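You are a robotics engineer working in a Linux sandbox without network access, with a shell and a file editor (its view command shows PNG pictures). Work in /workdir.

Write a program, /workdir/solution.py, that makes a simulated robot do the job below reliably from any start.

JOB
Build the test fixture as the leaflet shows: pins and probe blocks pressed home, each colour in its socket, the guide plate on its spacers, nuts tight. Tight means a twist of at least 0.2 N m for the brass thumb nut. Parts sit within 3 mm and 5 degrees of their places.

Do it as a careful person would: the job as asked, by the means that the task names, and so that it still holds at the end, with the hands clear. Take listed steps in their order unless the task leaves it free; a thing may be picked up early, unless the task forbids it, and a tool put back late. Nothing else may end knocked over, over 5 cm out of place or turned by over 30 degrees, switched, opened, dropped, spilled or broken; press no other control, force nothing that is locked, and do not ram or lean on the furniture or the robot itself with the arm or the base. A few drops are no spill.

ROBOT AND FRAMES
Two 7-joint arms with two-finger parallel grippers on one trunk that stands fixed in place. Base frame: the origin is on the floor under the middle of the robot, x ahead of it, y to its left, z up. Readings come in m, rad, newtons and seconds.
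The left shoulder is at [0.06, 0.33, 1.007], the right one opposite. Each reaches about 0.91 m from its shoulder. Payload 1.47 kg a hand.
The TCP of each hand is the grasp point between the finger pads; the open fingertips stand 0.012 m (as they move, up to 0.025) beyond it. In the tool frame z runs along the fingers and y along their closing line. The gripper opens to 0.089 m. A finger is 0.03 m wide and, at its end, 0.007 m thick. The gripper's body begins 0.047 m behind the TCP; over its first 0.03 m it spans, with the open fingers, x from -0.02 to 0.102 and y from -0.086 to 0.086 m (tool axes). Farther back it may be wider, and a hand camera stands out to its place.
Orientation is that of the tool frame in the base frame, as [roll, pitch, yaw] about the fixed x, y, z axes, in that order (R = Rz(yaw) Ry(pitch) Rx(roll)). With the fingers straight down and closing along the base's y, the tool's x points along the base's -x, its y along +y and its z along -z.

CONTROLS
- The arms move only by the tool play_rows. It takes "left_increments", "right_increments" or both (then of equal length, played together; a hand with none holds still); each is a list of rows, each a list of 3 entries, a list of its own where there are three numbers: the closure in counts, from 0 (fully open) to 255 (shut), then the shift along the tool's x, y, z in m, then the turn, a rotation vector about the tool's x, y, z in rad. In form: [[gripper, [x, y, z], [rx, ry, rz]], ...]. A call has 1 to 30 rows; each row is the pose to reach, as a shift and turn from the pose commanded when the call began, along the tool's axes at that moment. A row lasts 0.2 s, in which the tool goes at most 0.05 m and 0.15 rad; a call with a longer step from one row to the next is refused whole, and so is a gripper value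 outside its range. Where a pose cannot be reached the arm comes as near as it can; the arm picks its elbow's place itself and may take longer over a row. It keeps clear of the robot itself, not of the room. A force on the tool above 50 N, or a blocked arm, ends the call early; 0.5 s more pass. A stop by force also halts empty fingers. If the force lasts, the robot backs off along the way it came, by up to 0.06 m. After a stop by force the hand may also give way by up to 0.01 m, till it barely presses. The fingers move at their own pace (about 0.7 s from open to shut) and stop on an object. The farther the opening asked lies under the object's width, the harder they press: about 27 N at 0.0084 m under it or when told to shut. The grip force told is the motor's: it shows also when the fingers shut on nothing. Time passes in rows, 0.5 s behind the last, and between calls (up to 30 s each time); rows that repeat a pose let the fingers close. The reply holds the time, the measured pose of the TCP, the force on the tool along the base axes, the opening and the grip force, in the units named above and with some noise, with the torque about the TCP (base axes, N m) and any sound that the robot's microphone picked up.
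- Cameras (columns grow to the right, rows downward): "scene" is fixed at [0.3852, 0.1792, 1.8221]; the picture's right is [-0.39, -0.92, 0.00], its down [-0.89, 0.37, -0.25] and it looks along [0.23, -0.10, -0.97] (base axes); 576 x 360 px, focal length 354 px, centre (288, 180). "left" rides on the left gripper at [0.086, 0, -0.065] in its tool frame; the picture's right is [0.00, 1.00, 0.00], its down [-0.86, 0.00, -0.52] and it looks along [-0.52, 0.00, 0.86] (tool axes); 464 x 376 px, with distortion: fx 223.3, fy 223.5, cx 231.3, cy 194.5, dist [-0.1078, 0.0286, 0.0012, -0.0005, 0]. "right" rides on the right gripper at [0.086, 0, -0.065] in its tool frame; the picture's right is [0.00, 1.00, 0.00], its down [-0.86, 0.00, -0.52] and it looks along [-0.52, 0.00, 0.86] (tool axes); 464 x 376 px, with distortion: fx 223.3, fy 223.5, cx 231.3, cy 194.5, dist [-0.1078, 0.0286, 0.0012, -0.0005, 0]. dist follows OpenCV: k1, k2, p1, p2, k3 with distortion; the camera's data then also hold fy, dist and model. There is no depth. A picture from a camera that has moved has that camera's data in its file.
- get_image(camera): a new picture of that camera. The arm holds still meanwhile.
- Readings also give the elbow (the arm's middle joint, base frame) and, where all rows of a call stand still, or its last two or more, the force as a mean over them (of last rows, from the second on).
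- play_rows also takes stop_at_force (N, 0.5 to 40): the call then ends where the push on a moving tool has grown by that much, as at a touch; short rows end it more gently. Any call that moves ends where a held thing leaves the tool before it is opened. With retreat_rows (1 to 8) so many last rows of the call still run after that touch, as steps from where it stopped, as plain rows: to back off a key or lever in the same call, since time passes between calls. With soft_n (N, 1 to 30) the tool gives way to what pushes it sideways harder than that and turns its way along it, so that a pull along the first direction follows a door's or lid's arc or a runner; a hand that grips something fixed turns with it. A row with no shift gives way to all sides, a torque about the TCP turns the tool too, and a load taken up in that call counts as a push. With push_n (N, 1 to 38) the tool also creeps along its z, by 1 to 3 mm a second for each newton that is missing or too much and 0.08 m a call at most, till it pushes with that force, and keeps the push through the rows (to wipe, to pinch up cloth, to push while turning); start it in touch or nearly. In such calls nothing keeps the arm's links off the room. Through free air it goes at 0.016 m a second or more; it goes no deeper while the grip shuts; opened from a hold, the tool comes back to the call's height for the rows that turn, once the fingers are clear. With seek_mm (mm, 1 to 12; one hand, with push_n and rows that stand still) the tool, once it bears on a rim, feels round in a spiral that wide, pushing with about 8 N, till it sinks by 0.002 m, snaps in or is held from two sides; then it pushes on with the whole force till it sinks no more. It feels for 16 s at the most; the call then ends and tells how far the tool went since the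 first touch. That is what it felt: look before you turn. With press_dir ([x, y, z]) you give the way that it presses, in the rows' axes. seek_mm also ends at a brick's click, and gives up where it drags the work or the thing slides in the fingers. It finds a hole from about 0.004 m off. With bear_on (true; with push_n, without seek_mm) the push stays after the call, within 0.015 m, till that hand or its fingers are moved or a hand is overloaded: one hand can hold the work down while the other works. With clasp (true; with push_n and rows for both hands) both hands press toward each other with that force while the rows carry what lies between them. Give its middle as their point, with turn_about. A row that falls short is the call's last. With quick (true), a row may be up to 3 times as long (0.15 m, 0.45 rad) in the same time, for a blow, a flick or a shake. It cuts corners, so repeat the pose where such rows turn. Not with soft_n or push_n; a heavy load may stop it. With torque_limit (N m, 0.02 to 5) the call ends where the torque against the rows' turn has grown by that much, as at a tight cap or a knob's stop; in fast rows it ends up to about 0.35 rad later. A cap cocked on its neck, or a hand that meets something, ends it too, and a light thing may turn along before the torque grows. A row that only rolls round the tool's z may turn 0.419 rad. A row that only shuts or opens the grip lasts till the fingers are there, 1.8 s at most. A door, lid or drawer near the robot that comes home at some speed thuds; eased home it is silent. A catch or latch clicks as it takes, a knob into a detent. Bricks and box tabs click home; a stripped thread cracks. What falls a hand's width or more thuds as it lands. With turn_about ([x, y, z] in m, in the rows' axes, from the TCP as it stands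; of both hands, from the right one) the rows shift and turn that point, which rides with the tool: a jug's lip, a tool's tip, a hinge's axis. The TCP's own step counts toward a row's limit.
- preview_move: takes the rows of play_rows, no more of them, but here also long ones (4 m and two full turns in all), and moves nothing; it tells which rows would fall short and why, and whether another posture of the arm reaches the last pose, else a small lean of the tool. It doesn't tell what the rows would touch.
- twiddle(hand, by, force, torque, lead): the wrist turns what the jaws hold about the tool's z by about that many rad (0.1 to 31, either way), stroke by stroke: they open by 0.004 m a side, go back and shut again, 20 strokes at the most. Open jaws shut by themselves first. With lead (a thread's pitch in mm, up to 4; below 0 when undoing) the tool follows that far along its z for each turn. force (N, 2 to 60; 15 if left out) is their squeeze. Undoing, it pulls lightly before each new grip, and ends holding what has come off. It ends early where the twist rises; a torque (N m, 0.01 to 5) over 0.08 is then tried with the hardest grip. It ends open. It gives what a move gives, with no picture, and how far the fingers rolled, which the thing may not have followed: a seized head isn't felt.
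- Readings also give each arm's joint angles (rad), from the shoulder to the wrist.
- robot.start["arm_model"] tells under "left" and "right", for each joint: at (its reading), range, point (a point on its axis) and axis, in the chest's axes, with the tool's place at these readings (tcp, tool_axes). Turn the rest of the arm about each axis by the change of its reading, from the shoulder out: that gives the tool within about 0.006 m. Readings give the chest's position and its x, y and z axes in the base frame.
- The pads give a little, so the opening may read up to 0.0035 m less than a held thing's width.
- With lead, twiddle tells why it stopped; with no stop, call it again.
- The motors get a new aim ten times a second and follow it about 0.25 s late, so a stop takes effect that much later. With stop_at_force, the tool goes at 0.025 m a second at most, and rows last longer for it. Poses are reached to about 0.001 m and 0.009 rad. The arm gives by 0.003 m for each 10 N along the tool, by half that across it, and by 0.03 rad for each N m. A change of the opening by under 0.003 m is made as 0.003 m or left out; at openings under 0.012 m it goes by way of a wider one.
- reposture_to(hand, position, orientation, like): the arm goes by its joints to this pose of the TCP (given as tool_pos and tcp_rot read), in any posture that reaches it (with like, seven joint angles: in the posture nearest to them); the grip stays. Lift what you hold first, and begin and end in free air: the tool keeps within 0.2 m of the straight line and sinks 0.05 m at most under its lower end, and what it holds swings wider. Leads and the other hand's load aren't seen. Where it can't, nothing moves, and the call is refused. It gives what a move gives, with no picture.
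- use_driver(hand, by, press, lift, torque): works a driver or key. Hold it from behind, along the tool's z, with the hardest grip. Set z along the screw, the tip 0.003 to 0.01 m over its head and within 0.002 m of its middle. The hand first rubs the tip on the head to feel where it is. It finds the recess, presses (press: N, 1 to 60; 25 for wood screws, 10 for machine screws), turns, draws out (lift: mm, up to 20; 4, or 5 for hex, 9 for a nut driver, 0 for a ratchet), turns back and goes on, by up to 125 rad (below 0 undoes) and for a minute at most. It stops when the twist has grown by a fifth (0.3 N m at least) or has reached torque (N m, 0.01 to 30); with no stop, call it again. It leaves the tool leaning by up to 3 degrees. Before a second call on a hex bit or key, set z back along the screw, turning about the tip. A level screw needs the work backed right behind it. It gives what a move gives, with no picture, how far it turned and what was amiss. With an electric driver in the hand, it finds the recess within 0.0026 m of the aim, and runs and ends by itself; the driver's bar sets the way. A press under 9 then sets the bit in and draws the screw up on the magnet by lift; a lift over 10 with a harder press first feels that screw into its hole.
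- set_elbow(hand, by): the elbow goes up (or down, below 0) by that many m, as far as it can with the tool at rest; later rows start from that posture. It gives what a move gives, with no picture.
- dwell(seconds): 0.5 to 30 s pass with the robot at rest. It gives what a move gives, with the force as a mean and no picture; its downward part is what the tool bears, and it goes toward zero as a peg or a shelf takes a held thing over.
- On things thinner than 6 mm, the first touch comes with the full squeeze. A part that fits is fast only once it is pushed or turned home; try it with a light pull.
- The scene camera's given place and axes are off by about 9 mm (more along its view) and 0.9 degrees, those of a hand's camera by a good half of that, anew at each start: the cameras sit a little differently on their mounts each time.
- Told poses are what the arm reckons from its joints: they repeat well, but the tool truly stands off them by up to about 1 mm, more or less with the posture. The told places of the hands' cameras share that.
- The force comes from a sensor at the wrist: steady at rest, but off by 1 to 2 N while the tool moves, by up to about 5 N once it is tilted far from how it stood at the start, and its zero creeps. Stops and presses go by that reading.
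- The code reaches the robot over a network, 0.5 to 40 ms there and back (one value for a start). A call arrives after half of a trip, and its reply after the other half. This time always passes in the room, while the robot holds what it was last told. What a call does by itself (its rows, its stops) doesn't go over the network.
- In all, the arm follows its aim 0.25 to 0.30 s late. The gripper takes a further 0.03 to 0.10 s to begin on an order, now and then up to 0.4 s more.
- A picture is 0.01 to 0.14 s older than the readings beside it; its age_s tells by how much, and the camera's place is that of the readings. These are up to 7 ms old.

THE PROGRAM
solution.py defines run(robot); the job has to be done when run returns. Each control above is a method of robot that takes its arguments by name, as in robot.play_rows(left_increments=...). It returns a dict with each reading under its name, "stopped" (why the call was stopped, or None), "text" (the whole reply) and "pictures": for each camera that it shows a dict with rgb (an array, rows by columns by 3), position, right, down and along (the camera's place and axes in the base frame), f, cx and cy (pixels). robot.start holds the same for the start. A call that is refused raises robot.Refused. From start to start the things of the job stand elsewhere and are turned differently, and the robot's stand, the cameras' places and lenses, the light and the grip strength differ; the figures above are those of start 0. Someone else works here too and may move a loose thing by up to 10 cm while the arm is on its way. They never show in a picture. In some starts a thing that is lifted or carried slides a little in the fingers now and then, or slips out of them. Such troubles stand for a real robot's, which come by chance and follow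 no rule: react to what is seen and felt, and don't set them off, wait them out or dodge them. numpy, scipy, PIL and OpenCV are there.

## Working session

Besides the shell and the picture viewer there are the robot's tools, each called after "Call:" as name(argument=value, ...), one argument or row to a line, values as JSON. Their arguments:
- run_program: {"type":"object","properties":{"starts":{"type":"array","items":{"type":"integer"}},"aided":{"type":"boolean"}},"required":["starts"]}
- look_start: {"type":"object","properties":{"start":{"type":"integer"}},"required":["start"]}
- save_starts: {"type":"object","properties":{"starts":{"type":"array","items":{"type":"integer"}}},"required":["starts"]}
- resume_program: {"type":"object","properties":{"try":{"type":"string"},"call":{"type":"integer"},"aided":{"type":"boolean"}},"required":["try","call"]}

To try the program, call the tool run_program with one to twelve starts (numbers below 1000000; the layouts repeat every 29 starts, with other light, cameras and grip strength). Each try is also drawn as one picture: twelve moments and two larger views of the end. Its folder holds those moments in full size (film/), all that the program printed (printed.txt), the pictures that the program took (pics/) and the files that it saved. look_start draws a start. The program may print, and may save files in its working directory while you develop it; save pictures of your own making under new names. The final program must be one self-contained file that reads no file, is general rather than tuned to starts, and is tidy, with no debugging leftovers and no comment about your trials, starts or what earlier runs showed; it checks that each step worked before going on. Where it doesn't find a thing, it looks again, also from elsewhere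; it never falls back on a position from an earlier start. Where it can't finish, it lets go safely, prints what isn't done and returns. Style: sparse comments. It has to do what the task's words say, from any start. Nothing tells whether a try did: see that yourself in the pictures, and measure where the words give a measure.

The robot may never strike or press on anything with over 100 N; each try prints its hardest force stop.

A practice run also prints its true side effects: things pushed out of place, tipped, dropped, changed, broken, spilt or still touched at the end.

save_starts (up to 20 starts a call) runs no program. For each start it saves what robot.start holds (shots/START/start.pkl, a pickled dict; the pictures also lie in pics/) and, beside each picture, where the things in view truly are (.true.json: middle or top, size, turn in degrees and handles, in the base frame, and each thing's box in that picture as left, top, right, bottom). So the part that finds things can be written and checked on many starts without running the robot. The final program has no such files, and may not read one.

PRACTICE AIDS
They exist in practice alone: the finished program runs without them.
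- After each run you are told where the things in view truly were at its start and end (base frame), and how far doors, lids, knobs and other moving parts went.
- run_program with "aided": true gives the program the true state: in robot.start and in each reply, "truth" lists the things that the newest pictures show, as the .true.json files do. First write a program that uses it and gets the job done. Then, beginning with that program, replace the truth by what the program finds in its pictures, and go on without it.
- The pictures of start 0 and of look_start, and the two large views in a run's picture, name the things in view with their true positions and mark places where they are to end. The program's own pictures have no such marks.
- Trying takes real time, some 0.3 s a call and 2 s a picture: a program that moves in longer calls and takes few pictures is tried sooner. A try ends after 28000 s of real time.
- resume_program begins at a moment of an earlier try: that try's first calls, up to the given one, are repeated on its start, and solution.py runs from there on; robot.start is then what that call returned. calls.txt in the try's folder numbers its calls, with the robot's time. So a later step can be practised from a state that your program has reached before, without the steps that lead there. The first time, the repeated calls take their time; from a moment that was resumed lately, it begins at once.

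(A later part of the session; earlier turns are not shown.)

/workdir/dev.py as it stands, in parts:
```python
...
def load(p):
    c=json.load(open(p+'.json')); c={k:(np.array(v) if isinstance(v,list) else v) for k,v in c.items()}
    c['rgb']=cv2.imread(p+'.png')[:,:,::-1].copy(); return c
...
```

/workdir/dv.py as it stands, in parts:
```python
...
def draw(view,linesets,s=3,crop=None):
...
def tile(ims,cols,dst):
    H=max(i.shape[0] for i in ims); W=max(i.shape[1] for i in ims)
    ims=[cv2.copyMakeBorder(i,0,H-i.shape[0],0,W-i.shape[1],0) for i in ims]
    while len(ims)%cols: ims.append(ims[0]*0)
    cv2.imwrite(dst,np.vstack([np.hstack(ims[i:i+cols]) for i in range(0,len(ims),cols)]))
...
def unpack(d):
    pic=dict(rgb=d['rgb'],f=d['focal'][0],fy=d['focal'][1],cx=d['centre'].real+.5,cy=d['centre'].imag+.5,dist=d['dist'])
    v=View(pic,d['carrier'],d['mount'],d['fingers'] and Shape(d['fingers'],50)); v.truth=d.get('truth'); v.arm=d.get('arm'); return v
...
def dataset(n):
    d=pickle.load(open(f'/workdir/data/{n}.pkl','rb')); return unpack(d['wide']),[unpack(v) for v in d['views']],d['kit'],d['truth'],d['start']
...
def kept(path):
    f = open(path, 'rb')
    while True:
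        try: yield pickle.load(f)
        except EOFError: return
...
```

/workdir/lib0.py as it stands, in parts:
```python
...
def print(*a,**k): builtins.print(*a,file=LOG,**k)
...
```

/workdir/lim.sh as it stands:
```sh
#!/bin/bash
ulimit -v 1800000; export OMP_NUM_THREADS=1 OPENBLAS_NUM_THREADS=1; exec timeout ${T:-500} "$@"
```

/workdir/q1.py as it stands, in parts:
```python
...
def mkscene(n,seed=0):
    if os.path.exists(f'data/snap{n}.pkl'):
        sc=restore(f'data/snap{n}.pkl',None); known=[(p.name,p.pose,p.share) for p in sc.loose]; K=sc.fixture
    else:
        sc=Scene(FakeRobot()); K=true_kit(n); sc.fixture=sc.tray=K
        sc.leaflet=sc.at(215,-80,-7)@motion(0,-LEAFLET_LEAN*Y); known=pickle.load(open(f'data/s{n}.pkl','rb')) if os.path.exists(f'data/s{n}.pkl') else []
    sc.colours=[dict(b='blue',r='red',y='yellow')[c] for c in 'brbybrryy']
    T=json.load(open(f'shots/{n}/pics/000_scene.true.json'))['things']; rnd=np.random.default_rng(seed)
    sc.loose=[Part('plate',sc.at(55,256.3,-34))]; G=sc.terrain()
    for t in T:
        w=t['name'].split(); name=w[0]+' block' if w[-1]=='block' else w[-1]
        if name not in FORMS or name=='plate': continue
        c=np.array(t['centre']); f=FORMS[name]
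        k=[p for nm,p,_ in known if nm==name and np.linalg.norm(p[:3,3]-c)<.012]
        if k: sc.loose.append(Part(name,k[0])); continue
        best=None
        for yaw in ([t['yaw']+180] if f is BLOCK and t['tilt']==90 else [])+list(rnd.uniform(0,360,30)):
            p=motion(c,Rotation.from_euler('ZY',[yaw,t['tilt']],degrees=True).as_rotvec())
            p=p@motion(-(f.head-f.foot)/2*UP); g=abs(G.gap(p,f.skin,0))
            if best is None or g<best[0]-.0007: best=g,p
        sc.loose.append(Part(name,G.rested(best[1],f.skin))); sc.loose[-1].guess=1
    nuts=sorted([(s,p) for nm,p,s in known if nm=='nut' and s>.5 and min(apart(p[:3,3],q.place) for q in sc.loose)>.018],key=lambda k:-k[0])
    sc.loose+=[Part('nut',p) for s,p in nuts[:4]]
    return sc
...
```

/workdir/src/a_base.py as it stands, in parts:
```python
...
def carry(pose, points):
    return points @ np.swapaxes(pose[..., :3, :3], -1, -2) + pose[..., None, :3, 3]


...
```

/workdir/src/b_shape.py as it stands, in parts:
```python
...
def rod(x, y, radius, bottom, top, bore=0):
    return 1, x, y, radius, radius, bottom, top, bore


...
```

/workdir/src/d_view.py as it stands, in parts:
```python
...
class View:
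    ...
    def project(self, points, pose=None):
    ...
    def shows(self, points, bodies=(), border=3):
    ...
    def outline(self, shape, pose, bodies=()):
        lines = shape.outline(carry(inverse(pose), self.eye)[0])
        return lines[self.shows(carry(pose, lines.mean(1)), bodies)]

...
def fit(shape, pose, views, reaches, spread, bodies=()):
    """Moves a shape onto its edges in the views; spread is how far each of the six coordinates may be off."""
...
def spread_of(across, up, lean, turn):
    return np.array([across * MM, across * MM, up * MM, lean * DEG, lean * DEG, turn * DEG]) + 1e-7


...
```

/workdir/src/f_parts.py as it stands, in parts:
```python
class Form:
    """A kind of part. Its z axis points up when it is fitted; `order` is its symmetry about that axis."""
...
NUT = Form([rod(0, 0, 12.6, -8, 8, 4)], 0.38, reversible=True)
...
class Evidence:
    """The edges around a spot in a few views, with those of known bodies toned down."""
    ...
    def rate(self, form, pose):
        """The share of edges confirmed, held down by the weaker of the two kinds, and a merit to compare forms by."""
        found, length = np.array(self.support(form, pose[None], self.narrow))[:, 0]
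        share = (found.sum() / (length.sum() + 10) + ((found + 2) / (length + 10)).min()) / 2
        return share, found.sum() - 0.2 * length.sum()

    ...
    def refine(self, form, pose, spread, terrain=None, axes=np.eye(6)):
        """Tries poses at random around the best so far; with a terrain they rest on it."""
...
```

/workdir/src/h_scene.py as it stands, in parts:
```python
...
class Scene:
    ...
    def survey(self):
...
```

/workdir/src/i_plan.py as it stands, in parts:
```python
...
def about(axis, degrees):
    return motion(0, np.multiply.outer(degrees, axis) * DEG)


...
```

View /workdir/v/a.png

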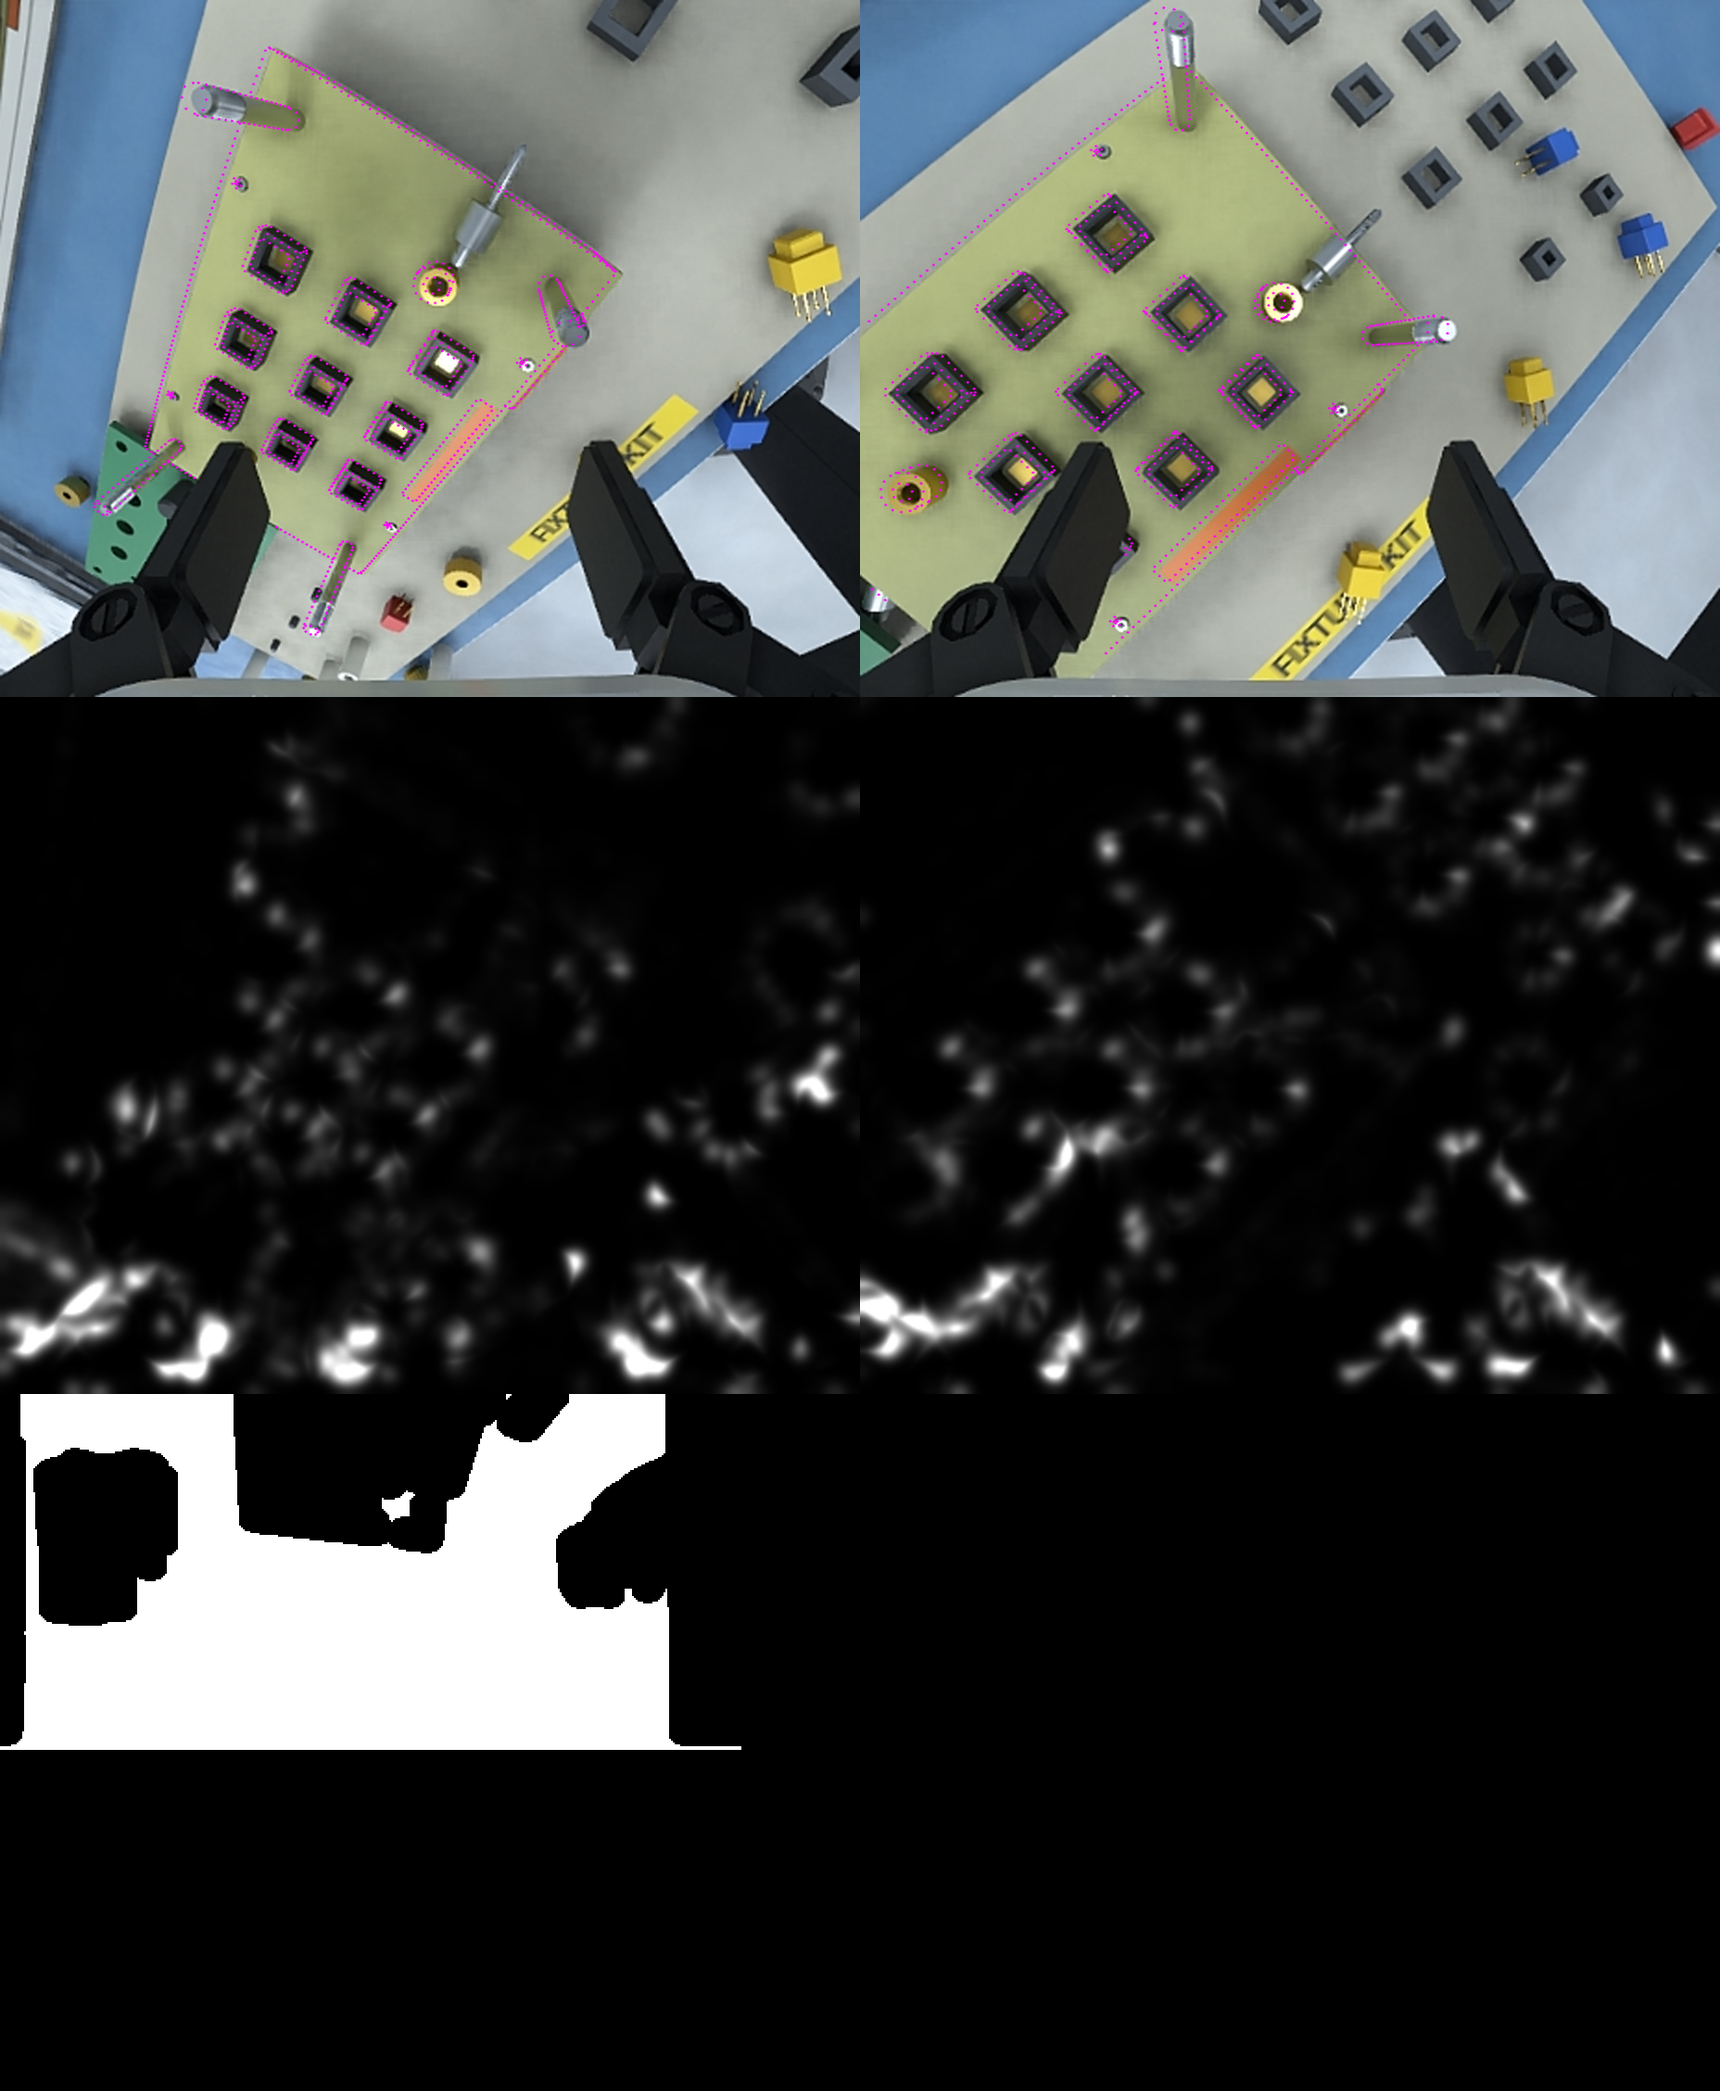

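```bash
cd /workdir && cat > r2.py <<'EOF'
from dv import *
ims=[]
for k in kept('runs/032_start23/kept.pkl'):
    if k['n']>1279 and k['name']=='nut' and k['tag']=='confirm' and len(ims)<12:
        v=unpack(k['view']); c=v.project(k['pose'][:3,3][None])[0]
        im=draw(v,[carry(k['pose'],v.outline(NUT.shape,k['pose']))[::2]],3,(c.real-40,c.imag-40,c.real+40,c.imag+40)); ims.append(im)
tile(ims,6,'v/a.png')
EOF
./lim.sh python3 r2.py
```

```text
(no output)
```

View /workdir/v/a.png

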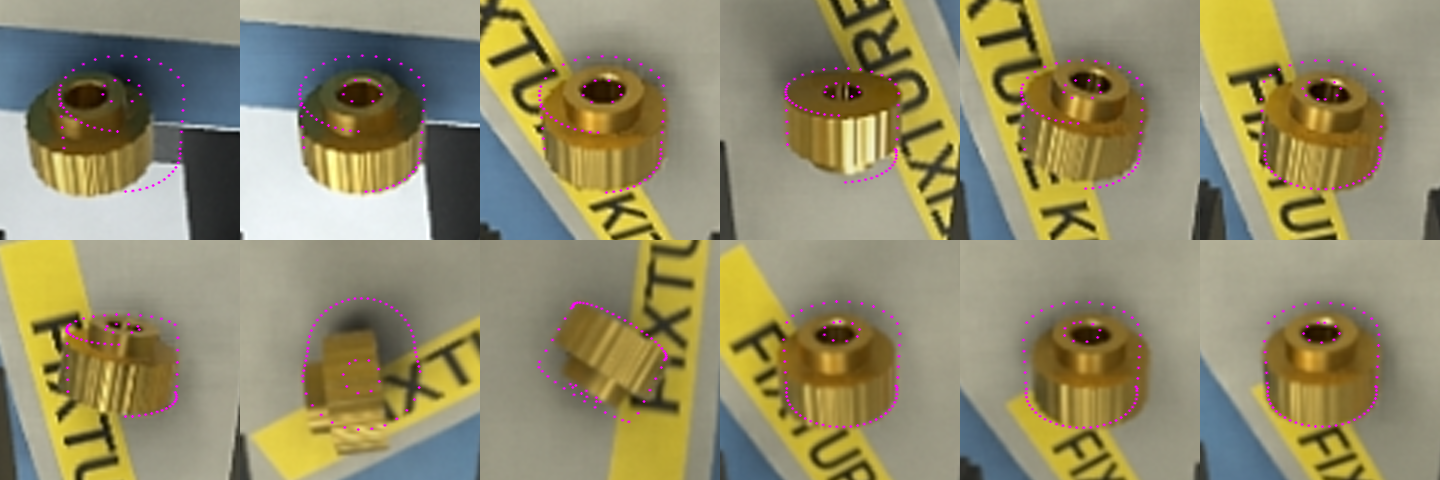

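```bash
cd /workdir; ls data | tr '\n' ' '; ls runs | tr '\n' ' '; cat > r3.py <<'EOF'
from dv import *
N={}
def add(n,ts):
    for t in ts or []:
        if 'nut' in t['name'] and t['centre'][2]<.79:
            L=N.setdefault(n%29,[])
            if not any(np.linalg.norm(np.subtract(o['centre'],t['centre']))<.01 for o in L): L.append(t)
for f in glob.glob('shots/*/pics/*.true.json'): add(int(f.split('/')[1]),json.load(open(f))['things'])
for f in glob.glob('runs/*/survey.pkl'):
    d=pickle.load(open(f,'rb'))
    for v in d['views']: add(int(f.split('start')[1].split('/')[0]),v.get('truth'))
for f in glob.glob('runs/*/kept.pkl'):
    for k in kept(f): add(int(f.split('start')[1].split('/')[0]),k['view']['truth'])
for n in sorted(N): print(n,[(t['tilt'],round(t['centre'][2]*1e3)) for t in N[n]])
print(N[23][0])
EOF
./lim.sh python3 r3.py
```

```text
0.pkl 1.pkl 10.pkl 11.pkl 12.pkl 13.pkl 14.pkl 15.pkl 16.pkl 19.pkl 2.pkl 20.pkl 25.pkl 3.pkl 4.pkl 5.pkl 6.pkl 7.pkl 8.pkl 9.pkl log12.txt log13.txt log14.txt log15.txt log16.txt log19.txt log20.txt log25.txt log3.txt log9.txt p12.pkl p13.pkl p14.pkl p15.pkl p16.pkl p19.pkl p20.pkl p25.pkl p3.pkl p9.pkl s1.pkl s10.pkl s11.pkl s12.pkl s13.pkl s14.pkl s15.pkl s16.pkl s19.pkl s20.pkl s25.pkl s3.pkl s4.pkl s5.pkl s6.pkl s7.pkl s8.pkl s9.pkl snap0.pkl snap2.pkl 003_start19 004_start13 005_start1 005_start13 006_start13 007_start13 008_start10 009_start10 010_start10 011_start10 012_start10 013_start10 014_start10 015_start10 016_start10 017_start10 018_start10 019_start0 020_start0 021_start0 021_start1 021_start10 021_start11 021_start2 021_start3 021_start4 021_start5 021_start6 021_start7 021_start8 021_start9 022_start12 022_start13 023_start12 023_start14 023_start15 023_start16 023_start17 023_start18 023_start19 023_start20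 023_start25 024_start13 024_start25 025_start0 025_start2 026_start10 027_start10 028_start10 029_start10 030_start10 031_start10 031_start13 031_start16 032_start0 032_start15 032_start17 032_start18 032_start21 032_start23 16 [(10, 759), (0, 766)]Traceback (most recent call last):
  File "/workdir/r3.py", line 15, in <module>
    print(N[23][0])
          ~^^^^
KeyError: 23
```

```bash
cd /workdir && cat > r4.py <<'EOF'
from dv import *
ims=[]
for n in [1,3,4,5,6,7,8,9,10,11,12,13,14,15,16,19,20,25]:
    w,vs,kit,tr,st=dataset(n); known=pickle.load(open(f'data/s{n}.pkl','rb'))
    nuts=sorted([(s,p) for nm,p,s in known if nm=='nut'],key=lambda k:-k[0])[:4]
    for j in range(4):
        im=np.zeros((112,112,3),np.uint8)
        if j<len(nuts):
            p=nuts[j][1][:3,3]; v=min((v for v in vs if v.shows(p[None],border=14)[0]),key=lambda v:np.linalg.norm(v.eye-p))
            c=v.project(p[None])[0]; r=22*.25/np.linalg.norm(v.eye-p)
            im=cv2.resize(draw(v,[],3,(c.real-r,c.imag-r,c.real+r,c.imag+r)),(112,112)); cv2.putText(im,f'{n} {nuts[j][0]:.2f}',(1,10),0,.4,(0,0,255))
        ims.append(im)
tile(ims,12,'v/a.png')
EOF
./lim.sh python3 r4.py
```

```text
(no output)
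```

View /workdir/v/a.png

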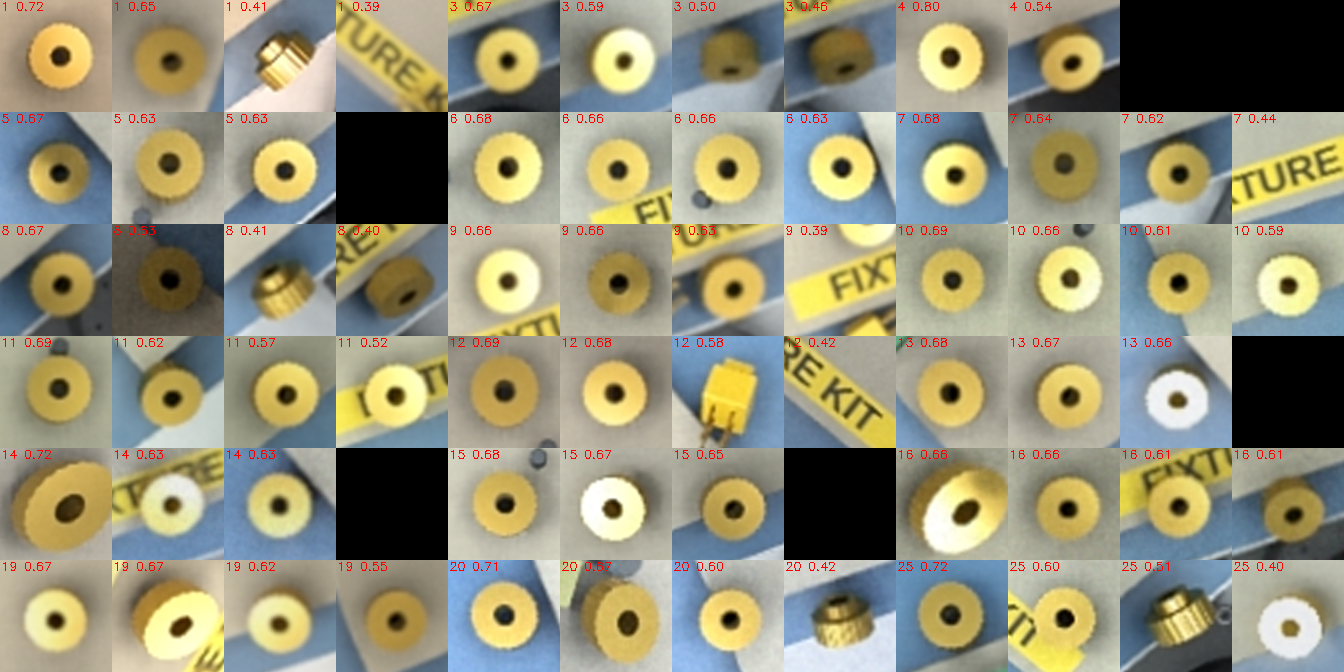

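```bash
cd /workdir && for s in 15 21 18 17 23; do echo -n "$s snaps: "; grep -c " snap$" runs/032_start$s/log.txt; done; cat > r5.py <<'EOF'
from dv import *
K=[k for k in kept('runs/032_start23/kept.pkl') if k['n']>1279 and k['name']=='nut' and k['tag']=='confirm'][:12]
K=[K[i] for i in (1,2,3,4,5,6,9,10,11)]
base=Form([rod(0,0,12.6,-2.5,8,4),rod(0,0,7.5,-8,-2.5,4)],.38)
V=[unpack(k['view']) for k in K]; P=[]
for k,v in zip(K,V):
    ev=Evidence(k['pose'][:3,3],{v:0},[])
    c=[ev.refine(base,k['pose']@about(X,f),spread_of(2,.5,5,5)) for f in (0,180)]
    P.append(max(c,key=lambda p:ev.rate(base,p)[0]))
for R,zs,r,b1,b2,lo in [(12.6,-2.5,7.5,4,4,-8),(12.6,-1.5,7.5,4,4,-8),(12.6,-2,7.5,4,4,-8),(12.6,-3.2,7.5,4,4,-8),(12.6,-2.5,7,4,4,-8),(12.6,-2.5,8,4,4,-8),(12.6,-2.5,7.5,3.4,4,-8),(12.6,-2.5,7.5,3.4,4.5,-8),(12.2,-2.5,7.5,4,4,-8),(13,-2.5,7.5,4,4,-8)]:
    f=Form([rod(0,0,R,zs,8,b1),rod(0,0,r,lo,zs,b2)],.38); out=[]
    for p,v in zip(P,V):
        ev=Evidence(p[:3,3],{v:0},[]); q=fit(f.shape,p,[v],(2,1,1),spread_of(1,.7,3,3)); out.append(ev.rate(f,q)[0])
    print(R,zs,r,b1,b2,np.round(out,2),round(np.mean(out),3))
ims=[]
for p,v in zip(P,V):
    c=v.project(p[:3,3][None])[0]; q=fit(base.shape,p,[v],(2,1,1),spread_of(1,.7,3,3)); ims.append(draw(v,[carry(q,v.outline(base.shape,q))],3,(c.real-35,c.imag-35,c.real+35,c.imag+35)))
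tile(ims,5,'v/a.png')
EOF
./lim.sh python3 r5.py
```

```text
15 snaps: 11
21 snaps: 11
18 snaps: 11
17 snaps: 11
23 snaps: 11
12.6 -2.5 7.5 4 4 [0.7  0.5  0.53 0.49 0.52 0.34 0.49 0.56 0.61] 0.528
12.6 -1.5 7.5 4 4 [0.56 0.54 0.45 0.42 0.41 0.21 0.38 0.48 0.51] 0.44
12.6 -2 7.5 4 4 [0.66 0.53 0.49 0.46 0.43 0.26 0.45 0.51 0.58] 0.485
12.6 -3.2 7.5 4 4 [0.71 0.51 0.53 0.5  0.53 0.35 0.5  0.6  0.61] 0.539
12.6 -2.5 7 4 4 [0.67 0.47 0.53 0.45 0.44 0.34 0.43 0.54 0.52] 0.487
12.6 -2.5 8 4 4 [0.68 0.61 0.53 0.53 0.58 0.35 0.55 0.65 0.65] 0.57
12.6 -2.5 7.5 3.4 4 [0.7  0.5  0.49 0.49 0.52 0.34 0.49 0.56 0.61] 0.523
12.6 -2.5 7.5 3.4 4.5 [0.7  0.51 0.49 0.5  0.52 0.34 0.5  0.59 0.61] 0.53
12.2 -2.5 7.5 4 4 [0.67 0.57 0.46 0.5  0.46 0.35 0.44 0.57 0.59] 0.515
13 -2.5 7.5 4 4 [0.68 0.44 0.5  0.42 0.43 0.32 0.45 0.56 0.58] 0.486
```

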